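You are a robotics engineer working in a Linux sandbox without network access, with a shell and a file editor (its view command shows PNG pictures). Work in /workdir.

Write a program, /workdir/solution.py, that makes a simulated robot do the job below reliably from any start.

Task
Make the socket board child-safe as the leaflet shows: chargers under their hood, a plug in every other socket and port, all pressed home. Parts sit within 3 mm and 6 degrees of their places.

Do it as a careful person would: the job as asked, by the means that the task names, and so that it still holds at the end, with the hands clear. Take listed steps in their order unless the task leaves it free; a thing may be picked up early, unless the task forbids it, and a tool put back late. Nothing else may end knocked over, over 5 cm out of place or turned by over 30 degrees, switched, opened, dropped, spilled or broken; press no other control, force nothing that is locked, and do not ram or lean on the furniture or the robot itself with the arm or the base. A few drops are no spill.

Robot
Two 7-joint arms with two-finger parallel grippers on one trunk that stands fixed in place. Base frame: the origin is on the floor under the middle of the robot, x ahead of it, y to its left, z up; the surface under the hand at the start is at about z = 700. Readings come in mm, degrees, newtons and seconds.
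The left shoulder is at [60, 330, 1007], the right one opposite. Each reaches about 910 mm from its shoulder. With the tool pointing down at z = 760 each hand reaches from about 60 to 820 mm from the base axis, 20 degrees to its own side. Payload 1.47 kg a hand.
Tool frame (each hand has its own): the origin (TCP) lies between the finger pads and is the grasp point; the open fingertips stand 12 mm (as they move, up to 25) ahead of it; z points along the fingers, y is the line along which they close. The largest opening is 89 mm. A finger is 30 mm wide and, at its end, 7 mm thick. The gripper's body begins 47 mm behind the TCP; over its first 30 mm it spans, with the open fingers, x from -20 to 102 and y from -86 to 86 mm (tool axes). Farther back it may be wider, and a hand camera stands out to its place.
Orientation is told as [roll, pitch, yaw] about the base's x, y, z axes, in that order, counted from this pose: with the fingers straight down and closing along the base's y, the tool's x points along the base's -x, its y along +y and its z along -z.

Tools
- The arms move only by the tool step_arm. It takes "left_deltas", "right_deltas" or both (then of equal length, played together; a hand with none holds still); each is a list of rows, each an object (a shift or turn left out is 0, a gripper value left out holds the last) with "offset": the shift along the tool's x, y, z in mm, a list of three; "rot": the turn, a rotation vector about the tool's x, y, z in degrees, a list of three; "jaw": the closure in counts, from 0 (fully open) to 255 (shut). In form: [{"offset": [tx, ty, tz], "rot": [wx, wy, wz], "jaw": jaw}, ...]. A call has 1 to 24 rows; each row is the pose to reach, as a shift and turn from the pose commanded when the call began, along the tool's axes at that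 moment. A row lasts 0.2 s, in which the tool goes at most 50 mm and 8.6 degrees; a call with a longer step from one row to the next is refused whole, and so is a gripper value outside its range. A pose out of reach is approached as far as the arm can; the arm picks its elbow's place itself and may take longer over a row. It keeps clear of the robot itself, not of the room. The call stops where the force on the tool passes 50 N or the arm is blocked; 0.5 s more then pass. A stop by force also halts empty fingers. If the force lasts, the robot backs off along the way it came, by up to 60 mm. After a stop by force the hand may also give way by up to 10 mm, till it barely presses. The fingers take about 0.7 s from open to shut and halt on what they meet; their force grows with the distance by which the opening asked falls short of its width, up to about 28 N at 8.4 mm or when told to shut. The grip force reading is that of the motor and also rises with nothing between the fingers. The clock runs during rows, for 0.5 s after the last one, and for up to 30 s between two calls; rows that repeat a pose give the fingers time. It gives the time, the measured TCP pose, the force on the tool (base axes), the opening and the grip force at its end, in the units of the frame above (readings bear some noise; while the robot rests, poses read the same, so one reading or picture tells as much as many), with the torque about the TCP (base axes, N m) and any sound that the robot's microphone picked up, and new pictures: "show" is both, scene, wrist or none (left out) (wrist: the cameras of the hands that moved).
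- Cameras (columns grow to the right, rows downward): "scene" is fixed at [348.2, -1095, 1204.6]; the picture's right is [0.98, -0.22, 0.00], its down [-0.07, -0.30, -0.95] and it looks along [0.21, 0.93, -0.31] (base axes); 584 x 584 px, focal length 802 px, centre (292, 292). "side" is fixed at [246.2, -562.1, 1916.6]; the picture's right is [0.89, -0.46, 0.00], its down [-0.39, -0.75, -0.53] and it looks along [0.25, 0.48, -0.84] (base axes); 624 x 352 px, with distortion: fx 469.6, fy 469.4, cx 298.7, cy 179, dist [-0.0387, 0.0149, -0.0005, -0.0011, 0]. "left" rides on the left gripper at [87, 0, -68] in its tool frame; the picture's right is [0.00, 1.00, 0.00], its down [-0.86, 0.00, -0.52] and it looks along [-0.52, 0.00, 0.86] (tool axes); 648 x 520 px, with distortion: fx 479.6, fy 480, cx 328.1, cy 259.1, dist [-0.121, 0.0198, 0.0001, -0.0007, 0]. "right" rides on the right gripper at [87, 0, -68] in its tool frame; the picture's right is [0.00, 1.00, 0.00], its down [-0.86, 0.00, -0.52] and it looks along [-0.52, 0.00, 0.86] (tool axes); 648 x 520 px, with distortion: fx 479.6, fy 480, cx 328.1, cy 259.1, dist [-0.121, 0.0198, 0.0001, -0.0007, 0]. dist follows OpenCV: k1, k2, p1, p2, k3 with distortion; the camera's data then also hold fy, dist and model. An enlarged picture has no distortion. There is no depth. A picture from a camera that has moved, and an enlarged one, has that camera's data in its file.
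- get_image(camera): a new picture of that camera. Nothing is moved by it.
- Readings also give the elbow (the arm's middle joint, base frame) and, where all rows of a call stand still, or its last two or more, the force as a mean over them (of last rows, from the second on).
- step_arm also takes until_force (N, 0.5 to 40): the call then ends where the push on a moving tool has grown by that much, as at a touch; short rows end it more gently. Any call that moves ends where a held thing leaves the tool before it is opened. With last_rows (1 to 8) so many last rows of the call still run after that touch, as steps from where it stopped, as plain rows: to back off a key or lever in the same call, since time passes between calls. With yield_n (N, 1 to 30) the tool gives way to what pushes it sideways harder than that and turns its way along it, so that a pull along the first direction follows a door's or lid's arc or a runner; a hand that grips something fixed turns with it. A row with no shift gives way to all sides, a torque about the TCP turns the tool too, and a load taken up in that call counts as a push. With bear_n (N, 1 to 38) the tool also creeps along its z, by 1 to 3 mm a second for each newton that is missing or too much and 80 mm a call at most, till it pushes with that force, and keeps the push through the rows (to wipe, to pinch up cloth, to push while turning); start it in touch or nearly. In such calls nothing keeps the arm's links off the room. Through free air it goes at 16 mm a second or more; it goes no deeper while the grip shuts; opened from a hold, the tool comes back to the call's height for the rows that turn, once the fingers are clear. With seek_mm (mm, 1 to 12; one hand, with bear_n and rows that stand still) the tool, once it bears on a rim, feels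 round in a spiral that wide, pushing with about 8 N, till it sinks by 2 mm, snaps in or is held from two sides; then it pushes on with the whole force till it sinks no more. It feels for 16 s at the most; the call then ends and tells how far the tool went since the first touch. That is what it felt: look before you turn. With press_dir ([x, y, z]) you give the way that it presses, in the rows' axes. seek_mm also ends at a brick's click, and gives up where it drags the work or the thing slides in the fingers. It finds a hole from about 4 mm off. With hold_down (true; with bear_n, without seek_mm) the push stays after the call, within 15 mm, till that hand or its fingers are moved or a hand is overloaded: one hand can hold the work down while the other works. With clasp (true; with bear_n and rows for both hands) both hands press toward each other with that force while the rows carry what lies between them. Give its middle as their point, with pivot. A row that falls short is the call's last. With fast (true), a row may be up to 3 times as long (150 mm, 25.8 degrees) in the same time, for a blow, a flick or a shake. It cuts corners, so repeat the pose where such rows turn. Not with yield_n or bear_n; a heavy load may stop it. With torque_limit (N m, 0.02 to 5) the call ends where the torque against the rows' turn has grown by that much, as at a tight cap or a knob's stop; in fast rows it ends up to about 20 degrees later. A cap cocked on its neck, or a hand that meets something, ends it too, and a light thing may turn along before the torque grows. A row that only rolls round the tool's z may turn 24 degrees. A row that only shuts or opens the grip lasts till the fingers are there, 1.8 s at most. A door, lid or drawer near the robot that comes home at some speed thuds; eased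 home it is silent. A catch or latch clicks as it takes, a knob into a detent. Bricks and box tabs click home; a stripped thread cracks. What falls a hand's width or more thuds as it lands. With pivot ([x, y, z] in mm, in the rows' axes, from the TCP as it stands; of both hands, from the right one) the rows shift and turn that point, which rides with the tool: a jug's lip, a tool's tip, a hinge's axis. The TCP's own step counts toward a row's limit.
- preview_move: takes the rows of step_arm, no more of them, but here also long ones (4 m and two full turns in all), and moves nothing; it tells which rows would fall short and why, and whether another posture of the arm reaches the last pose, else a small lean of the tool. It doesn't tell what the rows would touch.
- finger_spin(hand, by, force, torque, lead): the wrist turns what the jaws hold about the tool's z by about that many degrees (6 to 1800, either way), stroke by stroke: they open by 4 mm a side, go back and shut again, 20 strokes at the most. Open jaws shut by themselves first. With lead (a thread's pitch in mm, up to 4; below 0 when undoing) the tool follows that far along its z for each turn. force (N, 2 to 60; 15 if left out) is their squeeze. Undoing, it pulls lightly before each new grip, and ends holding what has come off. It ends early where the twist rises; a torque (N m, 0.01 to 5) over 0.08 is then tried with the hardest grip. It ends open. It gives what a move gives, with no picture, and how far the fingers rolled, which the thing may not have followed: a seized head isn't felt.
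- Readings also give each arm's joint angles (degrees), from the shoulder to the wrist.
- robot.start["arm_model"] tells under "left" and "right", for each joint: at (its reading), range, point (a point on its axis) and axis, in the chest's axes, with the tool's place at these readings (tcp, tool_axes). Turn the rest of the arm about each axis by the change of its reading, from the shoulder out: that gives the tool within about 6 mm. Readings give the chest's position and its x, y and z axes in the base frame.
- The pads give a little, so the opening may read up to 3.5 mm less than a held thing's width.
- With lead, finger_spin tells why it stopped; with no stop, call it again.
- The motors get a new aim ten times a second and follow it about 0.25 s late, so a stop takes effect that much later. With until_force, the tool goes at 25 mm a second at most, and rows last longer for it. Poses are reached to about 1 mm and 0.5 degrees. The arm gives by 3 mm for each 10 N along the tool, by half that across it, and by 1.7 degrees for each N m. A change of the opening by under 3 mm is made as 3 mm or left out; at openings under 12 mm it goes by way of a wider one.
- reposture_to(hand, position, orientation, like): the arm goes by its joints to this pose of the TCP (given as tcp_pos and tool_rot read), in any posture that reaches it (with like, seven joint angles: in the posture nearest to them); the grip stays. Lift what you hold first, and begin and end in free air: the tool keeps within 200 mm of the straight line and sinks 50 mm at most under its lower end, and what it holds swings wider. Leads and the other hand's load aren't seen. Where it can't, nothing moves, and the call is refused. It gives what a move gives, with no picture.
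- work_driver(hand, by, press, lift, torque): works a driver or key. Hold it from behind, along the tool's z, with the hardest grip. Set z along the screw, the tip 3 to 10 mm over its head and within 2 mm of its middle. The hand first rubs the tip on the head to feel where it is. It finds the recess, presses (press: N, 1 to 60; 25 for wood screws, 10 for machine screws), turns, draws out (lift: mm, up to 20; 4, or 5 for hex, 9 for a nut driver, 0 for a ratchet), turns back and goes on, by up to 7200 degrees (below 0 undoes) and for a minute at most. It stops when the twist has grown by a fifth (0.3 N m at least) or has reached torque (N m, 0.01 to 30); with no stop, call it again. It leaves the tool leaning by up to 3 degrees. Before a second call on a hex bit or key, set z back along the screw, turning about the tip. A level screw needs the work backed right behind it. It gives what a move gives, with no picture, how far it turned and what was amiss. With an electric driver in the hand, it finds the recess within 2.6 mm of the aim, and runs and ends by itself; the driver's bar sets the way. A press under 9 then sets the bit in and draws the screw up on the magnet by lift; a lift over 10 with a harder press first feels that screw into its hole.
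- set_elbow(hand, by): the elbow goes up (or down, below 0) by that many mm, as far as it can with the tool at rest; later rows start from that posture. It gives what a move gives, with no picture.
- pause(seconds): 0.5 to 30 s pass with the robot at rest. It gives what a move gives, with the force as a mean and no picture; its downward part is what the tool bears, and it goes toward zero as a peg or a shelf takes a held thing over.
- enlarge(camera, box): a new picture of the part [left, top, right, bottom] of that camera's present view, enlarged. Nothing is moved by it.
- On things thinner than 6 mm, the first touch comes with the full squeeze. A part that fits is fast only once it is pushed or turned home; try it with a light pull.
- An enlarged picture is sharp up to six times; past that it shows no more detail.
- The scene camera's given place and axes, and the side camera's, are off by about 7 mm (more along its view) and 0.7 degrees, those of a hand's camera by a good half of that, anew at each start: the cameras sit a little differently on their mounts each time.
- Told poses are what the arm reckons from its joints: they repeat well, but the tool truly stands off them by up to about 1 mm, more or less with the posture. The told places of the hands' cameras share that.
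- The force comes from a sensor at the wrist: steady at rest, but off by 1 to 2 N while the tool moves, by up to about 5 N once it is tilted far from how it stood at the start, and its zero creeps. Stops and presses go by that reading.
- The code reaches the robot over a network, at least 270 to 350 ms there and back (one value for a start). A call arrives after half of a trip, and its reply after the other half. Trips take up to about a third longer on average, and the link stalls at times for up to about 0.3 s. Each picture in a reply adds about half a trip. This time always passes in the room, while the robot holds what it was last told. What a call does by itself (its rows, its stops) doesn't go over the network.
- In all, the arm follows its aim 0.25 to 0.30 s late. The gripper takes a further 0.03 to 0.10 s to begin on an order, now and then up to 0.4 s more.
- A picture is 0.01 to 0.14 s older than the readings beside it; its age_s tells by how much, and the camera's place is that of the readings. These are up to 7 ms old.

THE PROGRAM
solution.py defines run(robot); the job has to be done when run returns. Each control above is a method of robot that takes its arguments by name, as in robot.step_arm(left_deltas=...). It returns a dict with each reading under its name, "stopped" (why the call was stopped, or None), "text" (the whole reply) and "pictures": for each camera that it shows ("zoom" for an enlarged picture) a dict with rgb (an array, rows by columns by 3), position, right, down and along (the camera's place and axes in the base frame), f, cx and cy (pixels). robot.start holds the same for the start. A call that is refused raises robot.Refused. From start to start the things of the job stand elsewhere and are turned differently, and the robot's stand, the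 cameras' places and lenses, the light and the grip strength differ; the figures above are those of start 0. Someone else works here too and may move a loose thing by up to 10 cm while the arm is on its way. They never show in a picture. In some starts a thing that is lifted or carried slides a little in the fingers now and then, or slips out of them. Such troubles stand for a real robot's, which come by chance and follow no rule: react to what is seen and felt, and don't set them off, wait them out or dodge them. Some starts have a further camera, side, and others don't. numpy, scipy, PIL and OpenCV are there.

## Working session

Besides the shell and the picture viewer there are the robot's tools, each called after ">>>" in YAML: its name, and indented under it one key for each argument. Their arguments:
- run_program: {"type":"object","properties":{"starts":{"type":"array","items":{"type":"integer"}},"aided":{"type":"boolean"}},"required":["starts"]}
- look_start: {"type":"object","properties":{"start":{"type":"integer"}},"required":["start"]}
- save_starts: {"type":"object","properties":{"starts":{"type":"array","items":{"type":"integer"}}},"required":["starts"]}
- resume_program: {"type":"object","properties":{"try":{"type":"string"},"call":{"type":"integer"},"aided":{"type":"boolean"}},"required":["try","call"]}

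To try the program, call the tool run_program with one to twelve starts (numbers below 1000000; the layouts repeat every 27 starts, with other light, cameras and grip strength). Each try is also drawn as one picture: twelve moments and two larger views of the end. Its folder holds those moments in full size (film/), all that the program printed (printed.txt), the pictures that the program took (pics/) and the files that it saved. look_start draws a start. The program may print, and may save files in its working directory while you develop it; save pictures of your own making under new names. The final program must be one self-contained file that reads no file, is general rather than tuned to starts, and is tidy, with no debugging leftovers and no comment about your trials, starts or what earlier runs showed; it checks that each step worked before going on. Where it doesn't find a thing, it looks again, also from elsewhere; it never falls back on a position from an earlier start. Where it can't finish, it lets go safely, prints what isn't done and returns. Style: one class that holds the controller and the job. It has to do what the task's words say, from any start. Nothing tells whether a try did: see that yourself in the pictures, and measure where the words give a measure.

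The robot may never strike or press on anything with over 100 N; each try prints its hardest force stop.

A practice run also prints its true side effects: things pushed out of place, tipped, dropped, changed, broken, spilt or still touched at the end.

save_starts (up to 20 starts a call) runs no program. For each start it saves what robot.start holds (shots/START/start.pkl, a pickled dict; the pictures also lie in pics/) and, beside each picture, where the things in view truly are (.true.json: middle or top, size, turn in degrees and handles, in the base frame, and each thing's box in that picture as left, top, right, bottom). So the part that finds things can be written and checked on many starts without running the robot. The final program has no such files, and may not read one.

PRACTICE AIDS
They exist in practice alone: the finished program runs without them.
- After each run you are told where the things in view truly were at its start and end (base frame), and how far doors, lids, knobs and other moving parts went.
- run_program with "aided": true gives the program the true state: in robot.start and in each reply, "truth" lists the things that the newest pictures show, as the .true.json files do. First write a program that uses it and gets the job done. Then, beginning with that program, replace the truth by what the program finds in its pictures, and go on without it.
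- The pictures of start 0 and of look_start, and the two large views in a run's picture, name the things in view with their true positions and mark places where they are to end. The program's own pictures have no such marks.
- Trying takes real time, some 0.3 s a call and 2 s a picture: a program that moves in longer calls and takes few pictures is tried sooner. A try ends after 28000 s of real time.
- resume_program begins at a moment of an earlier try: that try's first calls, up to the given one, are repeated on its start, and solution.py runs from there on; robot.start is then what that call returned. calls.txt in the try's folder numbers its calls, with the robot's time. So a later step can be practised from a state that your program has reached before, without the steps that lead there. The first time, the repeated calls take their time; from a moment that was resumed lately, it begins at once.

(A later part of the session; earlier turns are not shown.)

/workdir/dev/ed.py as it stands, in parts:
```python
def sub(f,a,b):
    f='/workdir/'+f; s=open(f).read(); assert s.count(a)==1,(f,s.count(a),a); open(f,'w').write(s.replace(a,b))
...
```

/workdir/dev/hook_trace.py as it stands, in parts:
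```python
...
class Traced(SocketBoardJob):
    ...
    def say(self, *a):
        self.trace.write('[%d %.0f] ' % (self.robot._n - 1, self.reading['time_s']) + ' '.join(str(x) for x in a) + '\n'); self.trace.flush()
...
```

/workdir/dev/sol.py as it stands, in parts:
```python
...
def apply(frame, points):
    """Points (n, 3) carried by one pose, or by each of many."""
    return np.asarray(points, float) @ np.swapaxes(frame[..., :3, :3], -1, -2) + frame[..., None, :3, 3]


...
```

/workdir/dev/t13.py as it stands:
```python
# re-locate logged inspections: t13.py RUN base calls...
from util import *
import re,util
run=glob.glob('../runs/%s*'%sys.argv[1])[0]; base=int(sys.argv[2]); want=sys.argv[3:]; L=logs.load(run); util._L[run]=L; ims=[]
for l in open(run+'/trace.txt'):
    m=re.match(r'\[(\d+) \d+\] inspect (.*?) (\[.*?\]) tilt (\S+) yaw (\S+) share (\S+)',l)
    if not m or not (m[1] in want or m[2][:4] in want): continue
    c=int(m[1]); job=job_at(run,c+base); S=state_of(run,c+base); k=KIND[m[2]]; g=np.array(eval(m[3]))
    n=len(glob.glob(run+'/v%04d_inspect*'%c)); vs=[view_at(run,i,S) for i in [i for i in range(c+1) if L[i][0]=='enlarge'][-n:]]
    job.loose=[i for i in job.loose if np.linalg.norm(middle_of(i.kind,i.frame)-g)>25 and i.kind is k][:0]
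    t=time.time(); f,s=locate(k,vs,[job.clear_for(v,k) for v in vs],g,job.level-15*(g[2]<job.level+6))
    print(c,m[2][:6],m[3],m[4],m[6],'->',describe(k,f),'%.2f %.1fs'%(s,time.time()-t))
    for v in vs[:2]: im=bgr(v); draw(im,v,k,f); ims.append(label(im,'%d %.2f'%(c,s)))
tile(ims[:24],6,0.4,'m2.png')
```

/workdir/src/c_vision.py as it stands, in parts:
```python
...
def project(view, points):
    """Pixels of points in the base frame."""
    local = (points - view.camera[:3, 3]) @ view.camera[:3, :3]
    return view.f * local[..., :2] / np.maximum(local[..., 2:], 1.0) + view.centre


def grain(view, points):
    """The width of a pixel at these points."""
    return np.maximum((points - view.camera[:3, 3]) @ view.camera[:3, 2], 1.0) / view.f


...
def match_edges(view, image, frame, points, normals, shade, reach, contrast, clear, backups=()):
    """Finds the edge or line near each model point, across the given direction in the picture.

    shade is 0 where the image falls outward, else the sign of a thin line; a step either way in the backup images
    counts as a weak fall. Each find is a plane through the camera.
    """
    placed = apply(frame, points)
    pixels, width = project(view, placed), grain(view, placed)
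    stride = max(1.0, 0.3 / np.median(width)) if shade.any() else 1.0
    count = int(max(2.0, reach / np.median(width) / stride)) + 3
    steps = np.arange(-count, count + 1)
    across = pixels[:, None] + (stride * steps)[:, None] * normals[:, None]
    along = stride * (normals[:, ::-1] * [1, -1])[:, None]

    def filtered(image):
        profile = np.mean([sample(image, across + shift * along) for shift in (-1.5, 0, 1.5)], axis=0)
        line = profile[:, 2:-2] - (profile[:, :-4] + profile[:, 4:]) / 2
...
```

```bash
cd /workdir; cat src/g_handle.py
```

```text
    # ------------------------------------------------------------ taking and leaving parts

    def forget(self, item):
        self.loose = [other for other in self.loose if other is not item]

    def inspect(self, item):
        """Measures how a loose part lies, from two sides or more."""
        kind, views, seen_from = item.kind, [], []
        guess = middle_of(kind, item.frame)
        least = 3 if self.setbacks_of(item) else 2
        while len(views) < least + 2:
            hand = self.go_to_see(self.hands_for(guess), guess, 190 + 2 * kind.radius, kind.radius, seen_from, item)
            views.append(self.look(hand, guess + 1.15 * (kind.radius + 8) * np.vstack([np.eye(3), -np.eye(3)])))
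            if len(views) >= least:
                latest = views[-3:]
                floor = heights_at(self.ground, guess + lattice([-30, 0, 30], [-30, 0, 30], [0])).min()
                frame, share = locate(kind, latest, [self.clear_for(view, kind, item) for view in latest], guess,
                                      min(floor, self.level))
                self.note("inspect", kind, frame, share, latest)
                if share > 0.5:
                    item.frame = frame
                    return
                if share < 0.25:
                    break
        self.forget(item)
        self.astray = True
        raise RuntimeError(f"the {kind.name} is not where it was")

    def withdraw(self, hand, gap):
        """Opens the fingers and draws them back the way they came."""
        self.set_gap(hand, gap)
        self.held = None
        self.glide(hand, backed(self.tool(hand), APPROACH), 18.0)

    def last_look(self, hand, item, by_board):
        """Corrects a part's pose from just before the grasp: by its own outline, or by the board that hems it in."""
        kind, before = item.kind, self.board
        if by_board:
            self.track_board(self.look(hand))
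            item.frame = self.board @ inverse(before) @ item.frame
            return
        view = self.look_at(hand, kind, item.frame, 10)
        frame, share = follow(kind, [item.frame], view, self.clear_for(view, kind, item), [1.5, 1.5, 0.7, 1, 1, 2])
        self.note("before the grasp", kind, frame, share, [view])
        if share < 0.35 or apart(frame, item.frame)[0] > 6:
            raise RuntimeError(f"the {kind.name} is not seen where it was")
        item.frame = frame

    def pick(self, item, carry):
        """Takes a part, after a last look at it, and lifts it."""
        kind, hand, gap = item.kind, carry.hand, opening_for(carry.width, carry.skew)
        self.attempt.tool = skewed(kind, item.frame, carry.skew) @ carry.grasp
        self.travel(hand, backed(self.attempt.tool, APPROACH), gap)
        self.last_look(hand, item, carry.rough)
        target = skewed(kind, item.frame, carry.skew) @ carry.grasp
        way_in = np.array([backed(target, share * APPROACH) for share in (0.95, 0.8, 0.6, 0.4, 0.2, 0.1, 0, 0)])
        if not self.play(hand, way_in, until_force=7) and apart(self.tool(hand), target)[0] > 2.5:
            self.glide(hand, backed(self.tool(hand), APPROACH), 18.0)
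            raise RuntimeError(f"the fingers met something on the way to the {kind.name}")
        self.set_gap(hand, 0)
        width = max(self.gap(hand) + 1, 6.0) if carry.rough else carry.width
        if abs(self.gap(hand) + 1 - width) > 2.8:
            self.withdraw(hand, max(gap, self.gap(hand) + 5))
            raise RuntimeError(f"the fingers did not close on the {kind.name} as planned")
        self.forget(item)
        in_hand = inverse(carry.grasp)
        self.held = SimpleNamespace(item=item, kind=kind, hand=hand, frame=in_hand, width=width, seat=carry.seat,
                                    contact=apply(in_hand, carry.contact[None])[0], taken_at=target, rough=carry.rough)
        self.glide(hand, shifted(self.tool(hand), UP * LIFT), 12.0)

    def check_grip(self):
        if self.gap(self.held.hand) < (3 if self.held.rough else self.held.width - 4):
            raise RuntimeError(f"the {self.held.kind.name} has slipped out of the fingers")

    def measure_held(self):
        """Measures how the part sits in the fingers, between which it may have slid or turned."""
        self.check_grip()
        held = self.held
        view = self.look_at(held.hand, held.kind, self.tool(held.hand) @ held.frame, 10)
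        clear = view.clear if held.kind is CHARGER else self.clear_for(view, held.kind)
        basis = view.tool @ pose(held.contact)
        guesses = [basis @ pose([x, 0, z], about(1, pitch)) @ pose(-held.contact) @ held.frame
                   for pitch, x, z in lattice([0, -12, 12, -24, 24], [0, -5, 5], [0, 5])]
        frame, share = follow(held.kind, guesses, view, clear, [3, 0.9, 3, 1, 5, 1], basis)
        self.note("in hand", held.kind, frame, share, [view])
        if share < 0.35:
            raise RuntimeError(f"the {held.kind.name} is not to be made out in the fingers")
        held.frame = inverse(view.tool) @ frame
        return view

    def put_down(self, target):
        """Lowers the tool to this pose, or till it feels a touch, and leaves the part there."""
        held, hand = self.held, self.held.hand
        self.check_grip()
        self.play(hand, np.array([shifted(target, UP * height) for height in (20, 15, 10, 7, 5, 3, 1.5, 0, -1, -1)]),
                  until_force=4)
        held.item.frame = self.tool(hand) @ held.frame
        self.withdraw(hand, opening_for(held.width + 6 * held.rough))
        self.loose.append(held.item)

    def carry_to(self, end):
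        """Leaves the held part in this pose."""
        held = self.held
        for _ in range(1 if held.rough else 2):
            if not held.rough:
                self.measure_held()
            self.travel(held.hand, shifted(end @ inverse(held.frame), UP * 22))
        self.put_down(end @ inverse(held.frame))

    # ------------------------------------------------------------ seating parts

    def choose_seat(self):
        """The number and the pose on the board of the free seat that suits the part best as it is held."""
        held, arm = self.held, self.arms[self.held.hand]
        options = [(number, held.kind.seats[number] @ twin) for number in self.free_seats(held.kind)
                   for twin in held.kind.twins]
        tools = np.array([self.board @ seat @ inverse(held.frame) for _, seat in options])
        room = room_cost(margins_of(self.heights()), shifted(tools, UP * 1.5), np.full(len(tools), held.width))
        cost = room + reach_cost(arm, tools) + [5 * (number != held.seat) for number, _ in options]
        for i in np.argsort(cost):
            if np.isfinite(cost[i]) and within_reach(arm, tools[i], LIFT):
                return options[i]
        raise RuntimeError(f"no free seat can be reached with the {held.kind.name} held so")

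    def over_seat(self, seat, height):
        """The tool's pose that holds the part at this height over its seat."""
        return self.board @ shifted(seat, UP * height) @ inverse(self.held.frame)

    def height_over(self, seat):
        return (inverse(self.board @ seat) @ self.tool(self.held.hand) @ self.held.frame)[2, 3]

    def come_over_seat(self):
        """Carries the part over a seat, following the board if that has been moved."""
        hand, kind = self.held.hand, self.held.kind
        height = CHARGER.top + PAD_HEIGHT + 15 if kind is HOOD else kind.entry + 25
        for _ in range(3):
            number, seat = self.choose_seat()
            before = self.board
            self.travel(hand, self.over_seat(seat, height))
            self.check_grip()
            if self.track_board(self.look(hand)) is None:
                self.find_board([other for other in HANDS if other != hand])
            elif apart(before, self.board)[0] < 10:
                self.measure_held()
                if kind is HOOD:
                    self.glide(hand, self.over_seat(seat, height))
                return number, seat
        raise RuntimeError("the board does not stay put")

    def line_up(self, seat):
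        """Brings the part just over its seat, by pictures that show both."""
        hand, height = self.held.hand, self.held.kind.entry + HOVER
        self.glide(hand, self.over_seat(seat, height), 5.0, until_force=7)
        for _ in range(4):
            if self.track_board(self.look(hand), (2, 2, 1, 0.2, 0.2, 0.5)) is None:
                raise RuntimeError("the board is not where it was")
            self.track_board(self.measure_held(), IN_PLACE)
            distance, angle = apart(self.tool(hand) @ self.held.frame, self.board @ shifted(seat, UP * height))
            self.note("line up", distance, angle)
            if distance < 2 and angle < 1.5:
                return
            self.glide(hand, self.over_seat(seat, height), 5.0, until_force=7)
        raise RuntimeError("the part does not come to rest over its seat")

    def unloaded(self, hand):
        """What a hand reads before it presses: the force and the tool's rotation."""
        return SimpleNamespace(hand=hand, force=self.force(hand), rotation=self.tool(hand)[:3, :3])

    def push(self, free):
        return (self.force(free.hand) - free.force) @ self.board[:3, 2]

    def bear_down(self, free, force, most):
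        """Shifts the tool's aim toward this push along the board's normal, away from any push or lean across it."""
        hand, normal, tool = free.hand, self.board[:3, 2], self.tool(free.hand)
        step = np.clip(ARM_GIVE * (force - self.push(free)), -most, most)
        across = self.force(hand) - free.force - self.push(free) * normal
        outward = unit((tool[:3, 3] - self.arms[hand].shoulder) * [1, 1, 0])
        shift = SIDE_GIVE * across - step * (normal + OUTWARD_GIVE * outward)
        lean = np.clip(rotvec_of(free.rotation @ tool[:3, :3].T), -0.7, 0.7)
        shares = np.array([[0.4], [0.8], [1.0], [1.0]])
        self.play(hand, pose(tool[:3, 3] + shares * shift, turn(shares * lean) @ tool[:3, :3]))
        self.note("bear", step, lean, self.force(hand) - free.force, self.reading.get("heard"))

    def press_home(self, free, press):
        """Presses ever harder till the part snaps home, then eases off; true if it was heard."""
        snapped = False
        for _ in range(12):
            self.bear_down(free, min(self.push(free) + 8, press + 3), 6.0)
            snapped = snapped or self.reading.get("heard") == "snap"
            if self.push(free) > (0.45 * press if snapped else press):
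                break
        self.ease_off(free)
        return snapped

    def ease_off(self, free):
        for _ in range(5):
            self.bear_down(free, 1.0, 12.0)
            if self.push(free) < 4:
                return

    def engage(self, seat, free):
        """Lets the part find its way into the seat under a light push; true if it has gone in a little."""
        hand, entry = free.hand, self.held.kind.entry

        def entered():
            self.note("engage", (inverse(self.board @ seat) @ self.tool(hand) @ self.held.frame)[:3, 3] - UP * entry, self.force(hand) - free.force)
            return self.height_over(seat) < entry - 3

        heights = (HOVER - 1, HOVER - 1, 2, 0, -1.5, -3, -4.5, -4.5)
        self.play(hand, np.array([self.over_seat(seat, entry + height) for height in heights]), until_force=9)
        if not entered():
            self.bear_down(free, 10.0, 3.0)
        if not entered():
            self.ease_off(free)
            down = self.tool(hand)[:3, :3].T @ -self.board[:3, 2]
            self.play(hand, self.tool(hand)[None], bear_n=10, seek_mm=4, press_dir=down.tolist())
        return entered()

    def seat_height(self, hand, kind, seat):
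        """How far a part stands out of this seat, as seen; None if it isn't seen there."""
        self.track_board(self.look(hand), (3, 3, 1, 0.2, 0.2, 1), [(kind, self.board @ seat)])
        view = self.look_at(hand, kind, self.board @ seat, 22)
        self.track_board(view, IN_PLACE, [(kind, self.board @ seat)])
        home = self.board @ seat
        frame, share = follow(bare_body(kind), home @ pose(np.outer([0, 4, 9], UP)), view, self.clear_for(view, kind),
                              [0.4, 0.4, 4, 1, 1, 1], home)
        self.note("seated", kind, frame, share, [view], (inverse(home) @ frame)[:3, 3])
        return (inverse(home) @ frame)[2, 3] if share > 0.35 else None

    def insert(self):
        """Seats the held part and lets go of it."""
        held, hand, kind = self.held, self.held.hand, self.held.kind
        self.measure_held()
        number, seat = self.come_over_seat()
        for _ in range(3):
            self.line_up(seat)
            free = self.unloaded(hand)
            if self.engage(seat, free):
                if self.press_home(free, kind.press) or self.height_over(seat) < 1.5:
                    self.withdraw(hand, opening_for(held.width))
                    self.confirm(hand, held.item, number, seat)
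                    return
            self.ease_off(free)
            self.glide(hand, self.over_seat(seat, kind.entry + HOVER + 8), 4.0)
            self.measure_held()
        raise RuntimeError(f"the {kind.name} does not go in")

    def confirm(self, hand, item, number, seat):
        """Checks that a part is home, if need be from other sides, and presses it in if it stands out."""
        kind, seen_from = item.kind, []
        for attempt in range(5):
            height = self.seat_height(hand, kind, seat)
            if height is not None and height < 2.0:
                self.seated[kind.name][number] = seat
                return
            item.frame = self.board @ shifted(seat, UP * (height or 0))
            self.loose.append(item)
            if attempt == 4 or attempt > 1 and height is None:
                raise RuntimeError(f"the {kind.name} is not seated")
            if attempt and height is not None:
                self.press_with_tips(hand, kind, item.frame)
            self.go_to_see([hand], middle_of(kind, item.frame), 190 + 2 * kind.radius, kind.radius, seen_from, item)
            self.forget(item)

    def seat_under(self, item):
        """The number and the pose on the board of a free seat in which a part already sticks, or None."""
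        for number, twin in itertools.product(self.free_seats(item.kind), item.kind.twins):
            seat = item.kind.seats[number] @ twin
            x, y, z = (inverse(self.board @ seat) @ item.frame)[:3, 3]
            if np.hypot(x, y) < 3 and z < item.kind.entry - 3 and apart(self.board @ seat, item.frame)[1] < 8:
                return number, seat
        return None

    def press_with_tips(self, hand, kind, frame):
        """Presses on the top of a part with the shut fingers."""
        arm = self.arms[hand]
        top = apply(frame, [[0, 0, kind.top + tip_reach(0)]])[0]
        tools = pose(top, frame[:3, :3] @ about(2, np.arange(0, 360, 90)) @ FINGERS_DOWN)
        target = tools[np.argmin(reach_cost(arm, tools))]
        self.travel(hand, backed(target, 15), 0)
        free = self.unloaded(hand)
        self.glide(hand, backed(target, -2), 3.0, until_force=5)
        self.press_home(free, kind.press)
        self.glide(hand, backed(self.tool(hand), APPROACH))

    # ------------------------------------------------------------ the whole job

    def deliver(self, item):
        """Brings one part into a seat, by way of other rests where the first grasp cannot seat it."""
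        kind = item.kind
        for _ in range(8):
            self.attempt = SimpleNamespace(kind=kind, place=middle_of(kind, item.frame), tool=None)
            self.inspect(item)
            setbacks, place = self.setbacks_of(item), self.seat_under(item)
            if place is not None and len(setbacks) < 2:
                self.forget(item)
                return self.confirm(self.active, item, *place)
            scene = (margins_of(prop_up(self.heights(item), kind, item.frame)), self.mat, self.level,
                     [attempt.tool for attempt in setbacks if attempt.tool is not None])
            carry = plan(self.arms, kind, item.frame, self.free_seats(kind), *scene)
            if carry is None or len(setbacks) > 2:
                carry = plan_clearing(self.arms, kind, item.frame, self.board, *scene) or carry
            self.note("plan", carry)
            if carry is None:
                raise RuntimeError(f"there is no way to take the {kind.name}")
            self.pick(item, carry)
            if carry.seat is not None:
                return self.insert()
            self.carry_to(carry.end)
        raise RuntimeError(f"the {kind.name} does not come to lie handily")

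    def recover(self):
        """After a setback, a part still held goes back to where it was taken, and the hand ends open and clear."""
        held = self.held
        if held is None:
            return
        hand = held.hand
        try:
            self.check_grip()
            self.glide(hand, shifted(self.tool(hand), UP * 20), 8.0)
            target = held.item.frame @ inverse(held.frame)
            target = target if apart(target, held.taken_at)[1] < 12 else held.taken_at
            self.travel(hand, shifted(target, UP * 22))
            self.put_down(target)
        except (RuntimeError, self.robot.Refused):
            self.astray = True
            if self.gap(hand) > 3:
                drop = self.tool(hand)[2, 3] - self.level + MAT_HEIGHT
                self.glide(hand, shifted(self.tool(hand), -UP * drop), 5.0, until_force=5)
            self.withdraw(hand, opening_for(max(self.gap(hand), held.width)))

    def fill(self, kind):
        """Fills the seats of one kind, for as long as there is hope."""
        setbacks = in_vain = 0
        while self.free_seats(kind) and setbacks < 14 and in_vain < 4:
            items = [item for item in self.loose if item.kind is kind]
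            self.attempt = None
            try:
                if self.astray or not items:
                    self.survey(SURVEYS[in_vain % 2])
                    in_vain += 1
                else:
                    in_vain = 0
                    self.deliver(min(items, key=lambda item: (len(self.setbacks_of(item)), item.frame[0, 3])))
            except (RuntimeError, self.robot.Refused) as setback:
                print(f"Setback: {setback}.")
                setbacks += 1
                self.setbacks += [self.attempt] if self.attempt else []
                self.recover()

    def work(self):
        try:
            for hand in HANDS:
                self.straighten(hand)
            self.first_survey()
            for kind in LEAFLET_ORDER:
                if kind is not HOOD or not self.free_seats(CHARGER):
                    self.fill(kind)
            self.activate(None)
        except (RuntimeError, self.robot.Refused) as setback:
            print(f"Stopped: {setback}.")
        missing = [f"{len(kind.seats) - len(self.seated[kind.name])} x {kind.name}" for kind in LEAFLET_ORDER
                   if len(self.seated[kind.name]) < len(kind.seats)]
        print(f"Not done: {', '.join(missing)}." if missing else "All parts are seated.")

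    def note(self, *_):
        pass


def run(robot):
    SocketBoardJob(robot).work()
```

```bash
cd /workdir/dev; cat ed.py build.py hook_trace.py hook_drop.py; ls
```

```text
def sub(f,a,b):
    f='/workdir/'+f; s=open(f).read(); assert s.count(a)==1,(f,s.count(a),a); open(f,'w').write(s.replace(a,b))
def span(f,a,b,new):
    f='/workdir/'+f; s=open(f).read(); i=s.index(a); j=s.index(b,i+1) if b else len(s); open(f,'w').write(s[:i]+new+s[j:])
import sys,glob
src=''.join(open(f).read() for f in sorted(glob.glob('/workdir/src/*.py')))
open('/workdir/dev/sol.py','w').write(src)
resume=[a for a in sys.argv[1:] if a.endswith('.pkl')]
for h in [a for a in sys.argv[1:] if not a.endswith('.pkl')]: src+='\n\n'+open('/workdir/dev/hook_%s.py'%h).read()
if resume: src=src.replace('RESUME = None','RESUME = %r'%('/workdir/'+resume[0]))
open('/workdir/solution.py','w').write(src)
print(len(src.splitlines()),'lines')
RESUME = None


class Traced(SocketBoardJob):
    """Prints and draws what the job measures."""
    def __init__(self, robot, out='.'):
        self.base = 0; self.robot = robot; self.reading = robot.start
        if not RESUME: super().__init__(robot)
        else: self.restore(RESUME)
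        self.out = out; self.trace = open(out + '/trace.txt', 'w'); self.count = 0
    def say(self, *a):
        self.trace.write('[%d %.0f] ' % (self.robot._n - 1, self.reading['time_s']) + ' '.join(str(x) for x in a) + '\n'); self.trace.flush()
    def note(self, what, *a):
        f = lambda x: np.round(x, 1).tolist() if isinstance(x, (float, np.ndarray, np.floating)) else x
        if what == 'plan':
            c = a[0]
            if c is None: return self.say('plan None')
            return self.say('plan', c.hand, 'w', c.width, 'skew', c.skew, 'seat', 'R' if c.rough else c.seat, 'cost %.1f' % c.cost, 'pitch %.0f' % angle_between(c.grasp[:3, 2], -UP),
                            'end', f(c.end[:3, 3]), 'tilt %.0f' % angle_between(c.end[:3, 2], UP), 'tooltilt %.0f' % angle_between((c.end @ c.grasp)[:3, 2], -UP))
        if len(a) >= 4 and hasattr(a[0], 'pieces'):
            kind, frame, share, views = a[:4]
            extra = [np.round(x, 2).tolist() for x in a[4:]]
            if what == 'in hand':
                d = inverse(views[0].tool) @ frame @ inverse(self.held.frame)
                extra = ['moved', f(apply(d, self.held.contact[None])[0] - self.held.contact), f(rotvec_of(d[:3, :3]))]
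            self.say(what, kind.name, f(middle_of(kind, frame)), 'tilt %.0f yaw %.0f' % (angle_between(frame[:3, 2], UP), np.degrees(np.arctan2(frame[1, 0], frame[0, 0]))), 'share %.2f' % share, *extra)
            for k, v in enumerate(views):
                im = np.clip(v.rgb[:, :, ::-1], 0, 255).astype(np.uint8).copy()
                for p in kind.pieces:
                    cv2.polylines(im, [cv2.convexHull(np.int32(np.clip(project(v, apply(frame, p.points)), -9999, 9999) * 8))], True, (0, 255, 0), 1, cv2.LINE_AA, 3)
                if kind.mark is not None: cv2.polylines(im, [np.int32(project(v, apply(frame, kind.mark)) * 8)], True, (255, 255, 0), 1, cv2.LINE_AA, 3)
                for p in project(v, apply(self.board, BOARD_LINES.points)):
                    if abs(p).max() < 5000: cv2.circle(im, (int(p[0] * 8), int(p[1] * 8)), 10, (0, 0, 255), -1, cv2.LINE_AA, 3)
                cv2.putText(im, '%d %s %.2f' % (self.robot._n - 1, what, share), (4, 22), 0, 0.8, (0, 255, 255), 2, cv2.LINE_AA)
                cv2.imwrite('%s/v%04d_%s%d.jpg' % (self.out, self.robot._n - 1, what.replace(' ', ''), k), im)
            return
        self.say(what, *[f(x) for x in a])
    def track_board(self, view, *a, **k):
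        before = self.board; m = super().track_board(view, *a, **k)
        if m is None: self.say('board lost')
        else:
            d = inverse(before) @ self.board
            self.say('board %.2f %d/%d' % (m.share, m.count, len(m.lines.points)), np.round(d[:3, 3], 2).tolist(), np.round(rotvec_of(d[:3, :3]), 2).tolist())
        return m
    def list_parts(self, views):
        super().list_parts(views); self.say('listed', [(i.kind.name[:5], np.round(middle_of(i.kind, i.frame)).astype(int).tolist()) for i in self.loose])
    def play(self, hand, poses, gap=None, **o):
        ok = super().play(hand, poses, gap, **o)
        if not ok: self.say('STOP', self.reading['stopped'], self.force(hand))
        elif self.reading.get('heard') and self.reading.get('heard') != 'snap': self.say('HEARD', self.reading['heard'])
        return ok
    def deliver(self, item):
        state = {k: v for k, v in vars(self).items() if k not in ('robot', 'trace', 'loose', 'out', 'reading', 'base', 'skip', 'fails') and not callable(v)}
        state['at_kind'] = item.kind.name; state['attempt'] = None; state['setbacks'] = [{**vars(i), 'kind': i.kind.name} for i in self.setbacks]
        state['loose'] = [{**vars(i), 'kind': i.kind.name} for i in self.loose]
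        import gzip
        with gzip.open('%s/state%04d.pkl' % (self.out, self.robot._n - 1 + self.base), 'wb', 1) as f: pickle.dump(state, f)
        self.say('=== deliver', item.kind.name, np.round(middle_of(item.kind, item.frame)))
        super().deliver(item)
    def restore(self, path):
        import gzip
        state = pickle.load(gzip.open(path)); kinds = {k.name: k for k in LEAFLET_ORDER}
        state['loose'] = [SimpleNamespace(**{**i, 'kind': kinds[i['kind']]}) for i in state['loose']]
        state['setbacks'] = [SimpleNamespace(**{**i, 'kind': kinds[i['kind']]}) for i in state.get('setbacks', [])]; self.astray = False; self.attempt = None
        vars(self).update(state); self.base = int(path[-8:-4])
        self.first_survey = lambda: None; self.skip = 2
    skip = 0; fails = 0; at_kind = None
    def fill(self, kind):
        if self.at_kind in (None, kind.name): self.at_kind = None; super().fill(kind)
    def straighten(self, hand):
        if self.skip: self.skip -= 1; return
        before = self.joints(hand); super().straighten(hand); self.say('straighten', hand, np.round(before))
    def follow_route(self, hand, poses, gap):
        r = super().follow_route(hand, poses, gap)
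        if not r: self.say('NO ROUTE', np.round(self.joints(hand)), np.round(posture(self.arms[hand], poses[-1]).joints))
        return r
    def recover(self):
        import sys; self.say('SETBACK', sys.exc_info()[1]); self.fails += 1
        if self.fails >= MOST_FAILS: raise SystemExit_('too many setbacks')
        super().recover()


MOST_FAILS = 6
class SystemExit_(Exception): pass


def run(robot):
    job = Traced(Logged(robot))
    try: job.work()
    except SystemExit_: print('aborted')
    finally: print('time', job.reading['time_s'], 'calls', job.robot._n)
DROPS = {'two-pin plug': 3, 'port plug': 4, 'charger': 3, 'hood': 1, 'three-pin plug': 6}
SEED = 1
MOST_FAILS = 22


class Dropping(Traced):
    """Lets each part fall once, somewhere near the board."""
    def come_over_seat(self):
        kind, hand = self.held.kind, self.held.hand
        key = (kind.name, len(self.seated[kind.name])); done = globals().setdefault('DONE', set())
        if key not in done and key[1] < DROPS[kind.name]:
            done.add(key); rng = np.random.default_rng([SEED, len(done)])
            number, seat = self.choose_seat(); end = self.over_seat(seat, 60); goal = posture(self.arms[hand], end)
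            route = self.route(hand, end, goal)
            near = np.flatnonzero(np.linalg.norm((route[:, :3, 3] - end[:3, 3])[:, :2], axis=1) < 130)
            i = rng.choice(near); self.play(hand, route[:i + 1]); self.say('FORCED DROP', np.round(self.tool(hand)[:3, 3]))
            self.set_gap(hand, self.gap(hand) + 12); self.set_gap(hand, 0); self.check_grip()
        return super().come_over_seat()


def run(robot):
    job = Dropping(Logged(robot))
    try: job.work()
    except SystemExit_: print('aborted')
    finally: print('time', job.reading['time_s'], 'calls', job.robot._n)
ba.pkl
ba.py
base.py
build.py
ed.py
grid.py
hoodf.pkl
hook_collect.py
hook_drop.py
hook_log.py
hook_survey.py
hook_trace.py
kin.py
logs.py
m1.png
m2.png
mont.py
moves.py
rect.py
rect2.py
replay.py
rp.py
show.py
sm.py
sol.py
t1.py
t10.py
t11.py
t12.py
t13.py
t14.py
t15.py
t16.py
t17.py
t18.py
t19.py
t2.py
t20.py
t21.py
t22.py
t23.py
t3.py
t4.py
t5.py
t6.py
t7.py
t8.py
t9.py
tr.sh
truth.pkl
util.py
world11.pkl
```

```bash
cd /workdir/dev; python - <<'E'
from ed import *
sub('src/c_vision.py','''    placed = apply(frame, points)
    pixels, width = project(view, placed), grain(view, placed)
    stride''','''    if not len(points):
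        return SimpleNamespace(view=view, points=points, planes=points, tried=0, shade=shade, sigma=np.zeros(0))
    placed = apply(frame, points)
    pixels, width = project(view, placed), grain(view, placed)
    stride''')
sub('src/f_job.py','''        self.reading = robot.start
''','''        self.troubles = (RuntimeError, ValueError, cv2.error, robot.Refused)
        self.reading = robot.start
''')
s=open('/workdir/src/g_handle.py').read()
s=s.replace("except (RuntimeError, self.robot.Refused)","except self.troubles")
open('/workdir/src/g_handle.py','w').write(s)
E
sed -i "s/vars(self).update(state); self.base/vars(self).update(state); self.troubles = (RuntimeError, ValueError, cv2.error, self.robot.Refused); self.base/; s/'skip', 'fails')/'skip', 'fails', 'troubles')/" hook_trace.py
python - <<'E'
s=open('/workdir/dev/hook_trace.py').read()
s=s.replace("import sys; self.say('SETBACK', sys.exc_info()[1]); self.fails += 1","import sys, traceback; self.say('SETBACK', sys.exc_info()[1]); self.fails += 1\n        if sys.exc_info()[0] is not RuntimeError: print(traceback.format_exc())")
open('/workdir/dev/hook_trace.py','w').write(s)
E
python build.py log trace; cat hook_log.py; time python t13.py 020 299 char port 2>&1 | tail -40
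```

```text
2126 lines
import pickle, time as _time


class Logged:
    """Records every call and reply; pictures go to PNG files."""
    def __init__(self, robot):
        self._r = robot; self.Refused = robot.Refused; self.start = robot.start
        self._f = open('log.pkl', 'wb'); self._n = 0
        self._put('start', {}, robot.start)
    def _put(self, name, kw, reply):
        if isinstance(reply, dict):
            reply = dict(reply)
            reply['pictures'] = {k: {**p, 'rgb': cv2.imencode('.png', p['rgb'], [cv2.IMWRITE_PNG_COMPRESSION, 1])[1]} for k, p in reply.get('pictures', {}).items()}
        pickle.dump((name, kw, reply), self._f); self._f.flush(); self._n += 1
    def __getattr__(self, name):
        def call(**kw):
            try:
                reply = getattr(self._r, name)(**kw)
            except self.Refused as e:
                self._put(name, kw, 'REFUSED ' + str(e)); raise
            self._put(name, kw, reply)
            return reply
        return call
424 port p [590.5, -320.9, 741.8] 1 0.87 -> [ 590.5 -320.9  741.8] tilt 1 yaw 90 0.86 0.9s
461 port p [547.9, -16.1, 734.1] 92 0.62 -> [547.9 -16.1 734.1] tilt 92 yaw -176 0.63 1.0s
480 port p [689.2, -159.7, 722.5] 89 0.99 -> [ 689.2 -159.7  722.5] tilt 89 yaw -16 0.99 1.1s
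508 port p [630.2, 178.7, 730.8] 0 0.98 -> [630.2 178.7 730.8] tilt 0 yaw 27 0.98 0.7s
542 port p [636.4, -321.1, 742.1] 3 0.89 -> [ 636.4 -321.1  742.1] tilt 3 yaw 90 0.90 0.7s
579 port p [482.7, 16.1, 761.5] 93 0.79 -> [482.7  16.1 761.5] tilt 93 yaw -153 0.79 0.8s
600 port p [610.4, 178.1, 722.3] 90 0.90 -> [610.4 178.1 722.3] tilt 90 yaw -174 0.90 1.1s
624 port p [589.9, -180.6, 730.0] 0 0.93 -> [ 589.9 -180.6  730. ] tilt 0 yaw 0 0.93 1.1s
653 port p [682.7, -320.6, 741.8] 2 0.85 -> [ 682.7 -320.6  741.8] tilt 2 yaw 90 0.85 1.2s
693 port p [549.4, 6.7, 770.6] 1 0.89 -> [549.4   6.7 770.6] tilt 1 yaw 10 0.89 0.9s
727 port p [728.2, -321.1, 741.3] 6 0.81 -> [ 728.2 -321.1  741.3] tilt 6 yaw 90 0.81 1.0s
764 port p [555.2, 7.4, 770.6] 1 0.90 -> [555.2   7.4 770.6] tilt 1 yaw 175 0.89 0.9s
793 charge [585.5, 403.9, 755.1] 1 0.91 -> [585.5 403.9 755. ] tilt 1 yaw 90 0.92 0.9s
831 charge [649.0, 403.6, 754.1] 1 0.80 -> [648.9 403.5 753.9] tilt 1 yaw 90 0.81 0.9s
865 charge [674.3, 141.0, 729.1] 90 0.65 -> [674.1 141.1 729.3] tilt 90 yaw 131 0.67 0.9s
886 charge [628.6, 178.6, 727.2] 174 0.58 -> [630.  179.  729.3] tilt 90 yaw 79 0.90 0.8s
900 charge [713.2, 404.8, 754.7] 3 0.74 -> [713.3 404.7 754.6] tilt 2 yaw 90 0.76 0.9s
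939 charge [778.5, 183.8, 751.3] 0 0.83 -> [778.5 183.8 751.4] tilt 0 yaw 167 0.83 1.2s
981 charge [626.6, 173.5, 729.4] 90 0.91 -> [626.6 173.5 729.4] tilt 90 yaw 51 0.91 1.7s
1024 charge [776.5, 181.6, 751.4] 0 0.88 -> [776.5 181.6 751.4] tilt 0 yaw 168 0.88 1.5s
1063 charge [780.2, 157.9, 751.4] 0 0.83 -> [780.2 157.9 751.3] tilt 0 yaw 166 0.83 1.0s
real	0m26.793s
user	0m26.238s
sys	0m0.571s
```

>>> run_program:
  starts: [0,3,7]

```text
start 0: the program ran to its end; ended at 1209 s after 754 calls; force stops 0; side effects: none; picture: runs/021_start0/film.png
truly, at the start (base frame, mm): socket board middle [619.0, 78.0, 739.0], turned -22.0 degrees; wall charger middle [536.0, 405.0, 747.0], turned -90.0 degrees; wall charger middle [600.0, 405.0, 747.0], turned -90.0 degrees; wall charger middle [664.0, 405.0, 747.0], turned -90.0 degrees; three-pin safety plug middle [533.0, 308.0, 735.0], turned -90.0 degrees; three-pin safety plug middle [736.0, 525.0, 717.0], turned 144.0 degrees; three-pin safety plug middle [647.0, 308.0, 735.0], turned -90.0 degrees; three-pin safety plug middle [774.0, 372.0, 732.0], turned -93.0 degrees; three-pin safety plug middle [761.0, 308.0, 735.0], turned -90.0 degrees; three-pin safety plug middle [917.0, 287.0, 732.0], turned -160.0 degrees; two-pin safety plug middle [550.0, -245.0, 735.0], turned -90.0 degrees; two-pin safety plug middle [605.0, -245.0, 735.0], turned -90.0 degrees; two-pin safety plug middle [660.0, -245.0, 735.0], turned -90.0 degrees; port plug middle [541.0, -320.0, 738.0], turned -90.0 degrees; port plug middle [587.0, -320.0, 738.0], turned -90.0 degrees; port plug middle [633.0, -320.0, 738.0], turned -90.0 degrees
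truly, at the end (base frame, mm): socket board middle [616.0, 79.0, 739.0], turned -22.0 degrees; wall charger middle [509.0, 62.0, 776.0], turned -22.0 degrees; wall charger middle [473.0, 76.0, 775.0], turned 159.0 degrees; wall charger middle [437.0, 91.0, 775.0], turned 158.0 degrees; three-pin safety plug middle [739.0, 63.0, 757.0], turned -22.0 degrees; three-pin safety plug middle [480.0, 169.0, 755.0], turned -22.0 degrees; three-pin safety plug middle [687.0, 84.0, 757.0], turned -22.0 degrees; three-pin safety plug middle [583.0, 126.0, 756.0], turned -22.0 degrees; three-pin safety plug middle [635.0, 105.0, 756.0], turned -22.0 degrees; three-pin safety plug middle [531.0, 147.0, 755.0], turned -22.0 degrees; two-pin safety plug middle [635.0, 10.0, 757.0], turned 158.0 degrees; two-pin safety plug middle [596.0, 26.0, 756.0], turned 158.0 degrees; two-pin safety plug middle [558.0, 42.0, 756.0], turned 158.0 degrees; port plug middle [704.0, -18.0, 760.0], turned -22.0 degrees; port plug middle [676.0, -7.0, 759.0], turned 158.0 degrees; port plug middle [732.0, -29.0, 760.0], turned 158.0 degrees
Setback: the three-pin plug is not seen where it was.
Setback: the three-pin plug is not where it was.
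All parts are seated.
time 1209.0 calls 755

start 3: the program ran to its end; ended at 1060 s after 665 calls; force stops 0; side effects: none; picture: runs/021_start3/film.png
truly, at the start (base frame, mm): socket board middle [660.0, -2.0, 739.0], turned -170.0 degrees; wall charger middle [586.0, 405.0, 747.0], turned -90.0 degrees; wall charger middle [650.0, 405.0, 747.0], turned -90.0 degrees; wall charger middle [714.0, 405.0, 747.0], turned -90.0 degrees; three-pin safety plug middle [706.0, 222.0, 732.0], turned 142.0 degrees; three-pin safety plug middle [864.0, 255.0, 732.0], turned -60.0 degrees; three-pin safety plug middle [745.0, 497.0, 717.0], turned 153.0 degrees; three-pin safety plug middle [840.0, 420.0, 732.0], turned -72.0 degrees; three-pin safety plug middle [621.0, 505.0, 717.0], turned -56.0 degrees; three-pin safety plug middle [886.0, 181.0, 732.0], turned 82.0 degrees; two-pin safety plug middle [600.0, -245.0, 735.0], turned -90.0 degrees; two-pin safety plug middle [655.0, -245.0, 735.0], turned -90.0 degrees; two-pin safety plug middle [710.0, -245.0, 735.0], turned -90.0 degrees; port plug middle [591.0, -320.0, 738.0], turned -90.0 degrees; port plug middle [637.0, -320.0, 738.0], turned -90.0 degrees; port plug middle [683.0, -320.0, 738.0], turned -90.0 degrees
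truly, at the end (base frame, mm): socket board middle [658.0, -2.0, 739.0], turned -170.0 degrees; wall charger middle [739.0, 70.0, 777.0], turned 10.0 degrees; wall charger middle [777.0, 77.0, 777.0], turned -170.0 degrees; wall charger middle [815.0, 84.0, 777.0], turned -170.0 degrees; three-pin safety plug middle [656.0, -35.0, 756.0], turned -170.0 degrees; three-pin safety plug middle [546.0, -55.0, 755.0], turned -170.0 degrees; three-pin safety plug middle [601.0, -45.0, 756.0], turned -170.0 degrees; three-pin safety plug middle [766.0, -15.0, 757.0], turned -170.0 degrees; three-pin safety plug middle [711.0, -25.0, 756.0], turned -170.0 degrees; three-pin safety plug middle [821.0, -5.0, 757.0], turned -170.0 degrees; two-pin safety plug middle [687.0, 60.0, 757.0], turned 11.0 degrees; two-pin safety plug middle [646.0, 53.0, 756.0], turned -170.0 degrees; two-pin safety plug middle [605.0, 46.0, 756.0], turned 10.0 degrees; port plug middle [562.0, 37.0, 758.0], turned 11.0 degrees; port plug middle [503.0, 27.0, 758.0], turned 10.0 degrees; port plug middle [532.0, 32.0, 758.0], turned 11.0 degrees
All parts are seated.
time 1060.0 calls 666

start 7: the program ran to its end; ended at 1135 s after 664 calls; force stops 0; side effects: none; picture: runs/021_start7/film.png
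truly, at the start (base frame, mm): socket board middle [518.0, 66.0, 738.0], turned 156.0 degrees; wall charger middle [536.0, 455.0, 747.0], turned -90.0 degrees; wall charger middle [600.0, 455.0, 747.0], turned -90.0 degrees; wall charger middle [664.0, 455.0, 747.0], turned -90.0 degrees; three-pin safety plug middle [728.0, 435.0, 732.0], turned 34.0 degrees; three-pin safety plug middle [743.0, 513.0, 732.0], turned 5.0 degrees; three-pin safety plug middle [813.0, 228.0, 732.0], turned -140.0 degrees; three-pin safety plug middle [523.0, 310.0, 732.0], turned 30.0 degrees; three-pin safety plug middle [852.0, 399.0, 733.0], turned 90.0 degrees; three-pin safety plug middle [912.0, 388.0, 732.0], turned 68.0 degrees; two-pin safety plug middle [550.0, -195.0, 735.0], turned -90.0 degrees; two-pin safety plug middle [605.0, -195.0, 735.0], turned -90.0 degrees; two-pin safety plug middle [660.0, -195.0, 735.0], turned -90.0 degrees; port plug middle [541.0, -270.0, 738.0], turned -90.0 degrees; port plug middle [587.0, -270.0, 738.0], turned -90.0 degrees; port plug middle [633.0, -270.0, 738.0], turned -90.0 degrees
truly, at the end (base frame, mm): socket board middle [515.0, 66.0, 738.0], turned 156.0 degrees; wall charger middle [692.0, 47.0, 778.0], turned 156.0 degrees; wall charger middle [657.0, 63.0, 777.0], turned -24.0 degrees; wall charger middle [622.0, 79.0, 777.0], turned -24.0 degrees; three-pin safety plug middle [596.0, -6.0, 756.0], turned 156.0 degrees; three-pin safety plug middle [545.0, 17.0, 756.0], turned 156.0 degrees; three-pin safety plug middle [494.0, 40.0, 755.0], turned 156.0 degrees; three-pin safety plug middle [648.0, -29.0, 757.0], turned 156.0 degrees; three-pin safety plug middle [443.0, 63.0, 755.0], turned 156.0 degrees;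 three-pin safety plug middle [392.0, 86.0, 754.0], turned 156.0 degrees; two-pin safety plug middle [574.0, 101.0, 757.0], turned 156.0 degrees; two-pin safety plug middle [536.0, 118.0, 756.0], turned 156.0 degrees; two-pin safety plug middle [497.0, 135.0, 756.0], turned -24.0 degrees; port plug middle [457.0, 153.0, 758.0], turned -24.0 degrees; port plug middle [430.0, 165.0, 757.0], turned 156.0 degrees; port plug middle [402.0, 177.0, 757.0], turned -24.0 degrees
All parts are seated.
time 1134.9 calls 665
```

View /workdir/runs/021_start0/film.png

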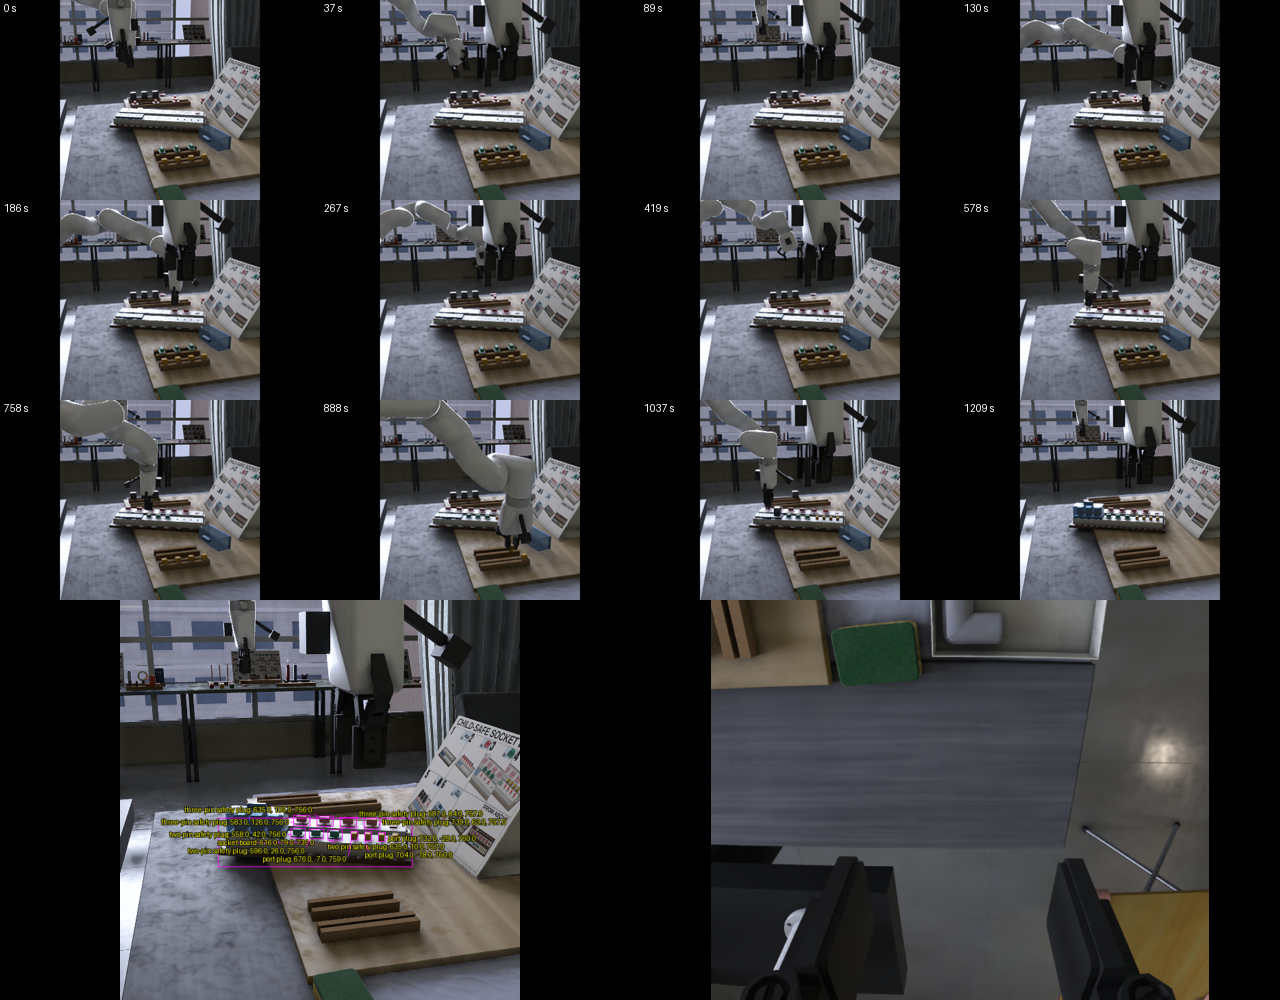

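```bash
cd /workdir/dev; python sm.py 021 2>&1 | cut -c1-200 | head -70; ls ../runs/021_start0 | head -20; ls ../runs/021_start0/film
```

```text
# 021_start0
L63431 
49 three i.79/t2 L:w12,p8>5 h.99(-1,0|4)@67 h.98(-0,3|-2)@70 snap S0.5/.92 
86 three i.81/t3 L:w12,p0>4 snap S0.3/.98 
118 three i.99/t179 L:w36,p142>N b0.00 !!@127 the three-pin plug is not seen where it was!! 
127 three i.80/t2 L:w12,p0>3 h.91(-0,3|0)@147 snap S0.4/.95 
162 three i.98/t1 L:w24,p8>2 snap S0.7/.00 
193 three i.93/t1 L:w12,p60>N i.94/t59 L:w12,p8>1 snap S0.2/.93 
249 three i.00/t115 !!@260 the three-pin plug is not where it was!! L13431 
281 three i.90/t179 L:w36,p142>N i.91/t113 R:w36,p83>N i.82/t59 L:w12,p8>0 seek snap S-0.1/.00 
361 two-p i.83/t1 R:w12,p0>2 snap S0.5/.00 
396 two-p i.86/t1 R:w12,p0>1 snap S0.5/.00 
432 two-p i.87/t1 R:w12,p0>0 bl snap S0.6/.00 
466 port i.80/t3 R:w13,p8>1 seek S-1.6/.00 
502 port i.83/t4 R:w18,p8>0 h.00(1,-1|-5)@515 snap S-1.3/.00 
535 port i.77/t3 R:w18,p15>2 h.99(0,-1|-4)@548 snap S-1.0/.00 
566 port i.81/t6 R:w18,p23>3 snap S-1.7/.00 
602 charg i.83/t0 L:w28,p0>2 snap S-1.5/.91 
633 charg i.81/t1 L:w34,p0>1 seek snap S-0.6/.97 
665 charg i.86/t1 L:w34,p0>0 snap S-0.6/.93 
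696 hood i.84/t90 R:w44,p53>N i.88/t0 R:w51,p0>0 snap S1.8/.87
# 021_start3
L63431 
52 three i.94/t1 L:w12,p15>2 seek snap S1.2/.00 
90 three i.98/t1 L:w12,p8>3 seek snap S0.9/.00 
124 three i.90/t1 L:w12,p8>4 snap S1.0/.00 
155 three i.96/t0 L:w24,p30>1 snap S0.8/.00 
188 three i.74/t1 L:w24,p30>5 snap S0.8/.00 
218 three i.96/t1 L:w36,p38>N i.99/t1 R:w12,p38>0 snap S0.8/.00 
280 two-p i.93/t1 R:w12,p15>0 snap S1.2/.00 
312 two-p i.95/t1 R:w12,p8>1 snap S1.0/.00 
345 two-p i.91/t1 R:w12,p0>2 snap S0.6/.00 
377 port i.82/t5 R:w13,p0>0 snap S-1.1/.00 
407 port i.78/t3 R:w13,p0>2 snap S-0.8/.00 
436 port i.86/t0 R:w18,p0>1 snap S-1.0/.00 
468 port i.82/t6 R:w18,p0>3 h.99(-1,0|5)@481 snap S-0.6/.00 
497 charg i.80/t1 L:w34,p15>2 seek snap S-1.5/.97 
532 charg i.87/t1 L:w34,p15>1 seek snap S-2.0/.94 
567 charg i.87/t1 L:w34,p30>0 snap S-1.0/.98 
600 hood i.90/t90 R:w44,p60>N i.83/t0 L:w14,p23>0 snap S2.4/.86 S0.3/.97
# 021_start7
L63431 
56 three i.88/t2 L:w12,p0>0 snap S0.5/.00 
90 three i.98/t1 L:w24,p0>1 snap S0.3/.00 
125 three NOROUTE@127 i.94/t1 L:w24,p8>2 snap S0.5/.00 
163 three i.98/t0 L:w12,p23>3 snap S1.1/.00 
195 three i.00/t5 L:w24,p30>4 seek snap S0.9/.00 
227 three i.97/t1 L:w24,p45>5 seek snap S0.7/.00 
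262 two-p i.95/t1 R:w12,p0>0 snap S0.7/.00 
299 two-p i.88/t1 R:w12,p0>1 seek snap S0.9/.99 
337 two-p i.93/t1 R:w12,p0>2 snap S0.5/.00 
368 port i.75/t2 R:w13,p0>0 snap S-1.1/.00 
398 port i.85/t0 R:w18,p0>1 snap S-1.2/.00 
431 port i.82/t6 R:w18,p0>2 h.00(1,0|4)@446 snap S-0.8/.00 
464 port i.82/t6 R:w18,p0>3 h.00(0,-1|5)@477 snap S-0.9/.00 
496 charg i.78/t1 L:w28,p0>0 snap S-1.9/.90 
532 charg i.76/t1 L:w34,p0>1 h.71(-3,1|4)@549 snap S-1.2/.96 
569 charg i.82/t0 L:w34,p0>2 h.71(-3,3|2)@582 snap S-1.0/.95 
601 hood i.86/t90 R:w56,p90>N i.82/t90 R:w14,p23>0 snap S0.3/.99
calls.txt
film
film.png
log.pkl
pics
printed.txt
solution.py
state0049.pkl
state0086.pkl
state0118.pkl
state0127.pkl
state0162.pkl
state0193.pkl
state0249.pkl
state0281.pkl
state0361.pkl
state0396.pkl
state0432.pkl
state0466.pkl
state0502.pkl
00_0s.png
01_37s.png
02_89s.png
03_130s.png
04_186s.png
05_267s.png
06_419s.png
07_578s.png
08_758s.png
09_888s.png
10_1037s.png
11_1209s.png
```

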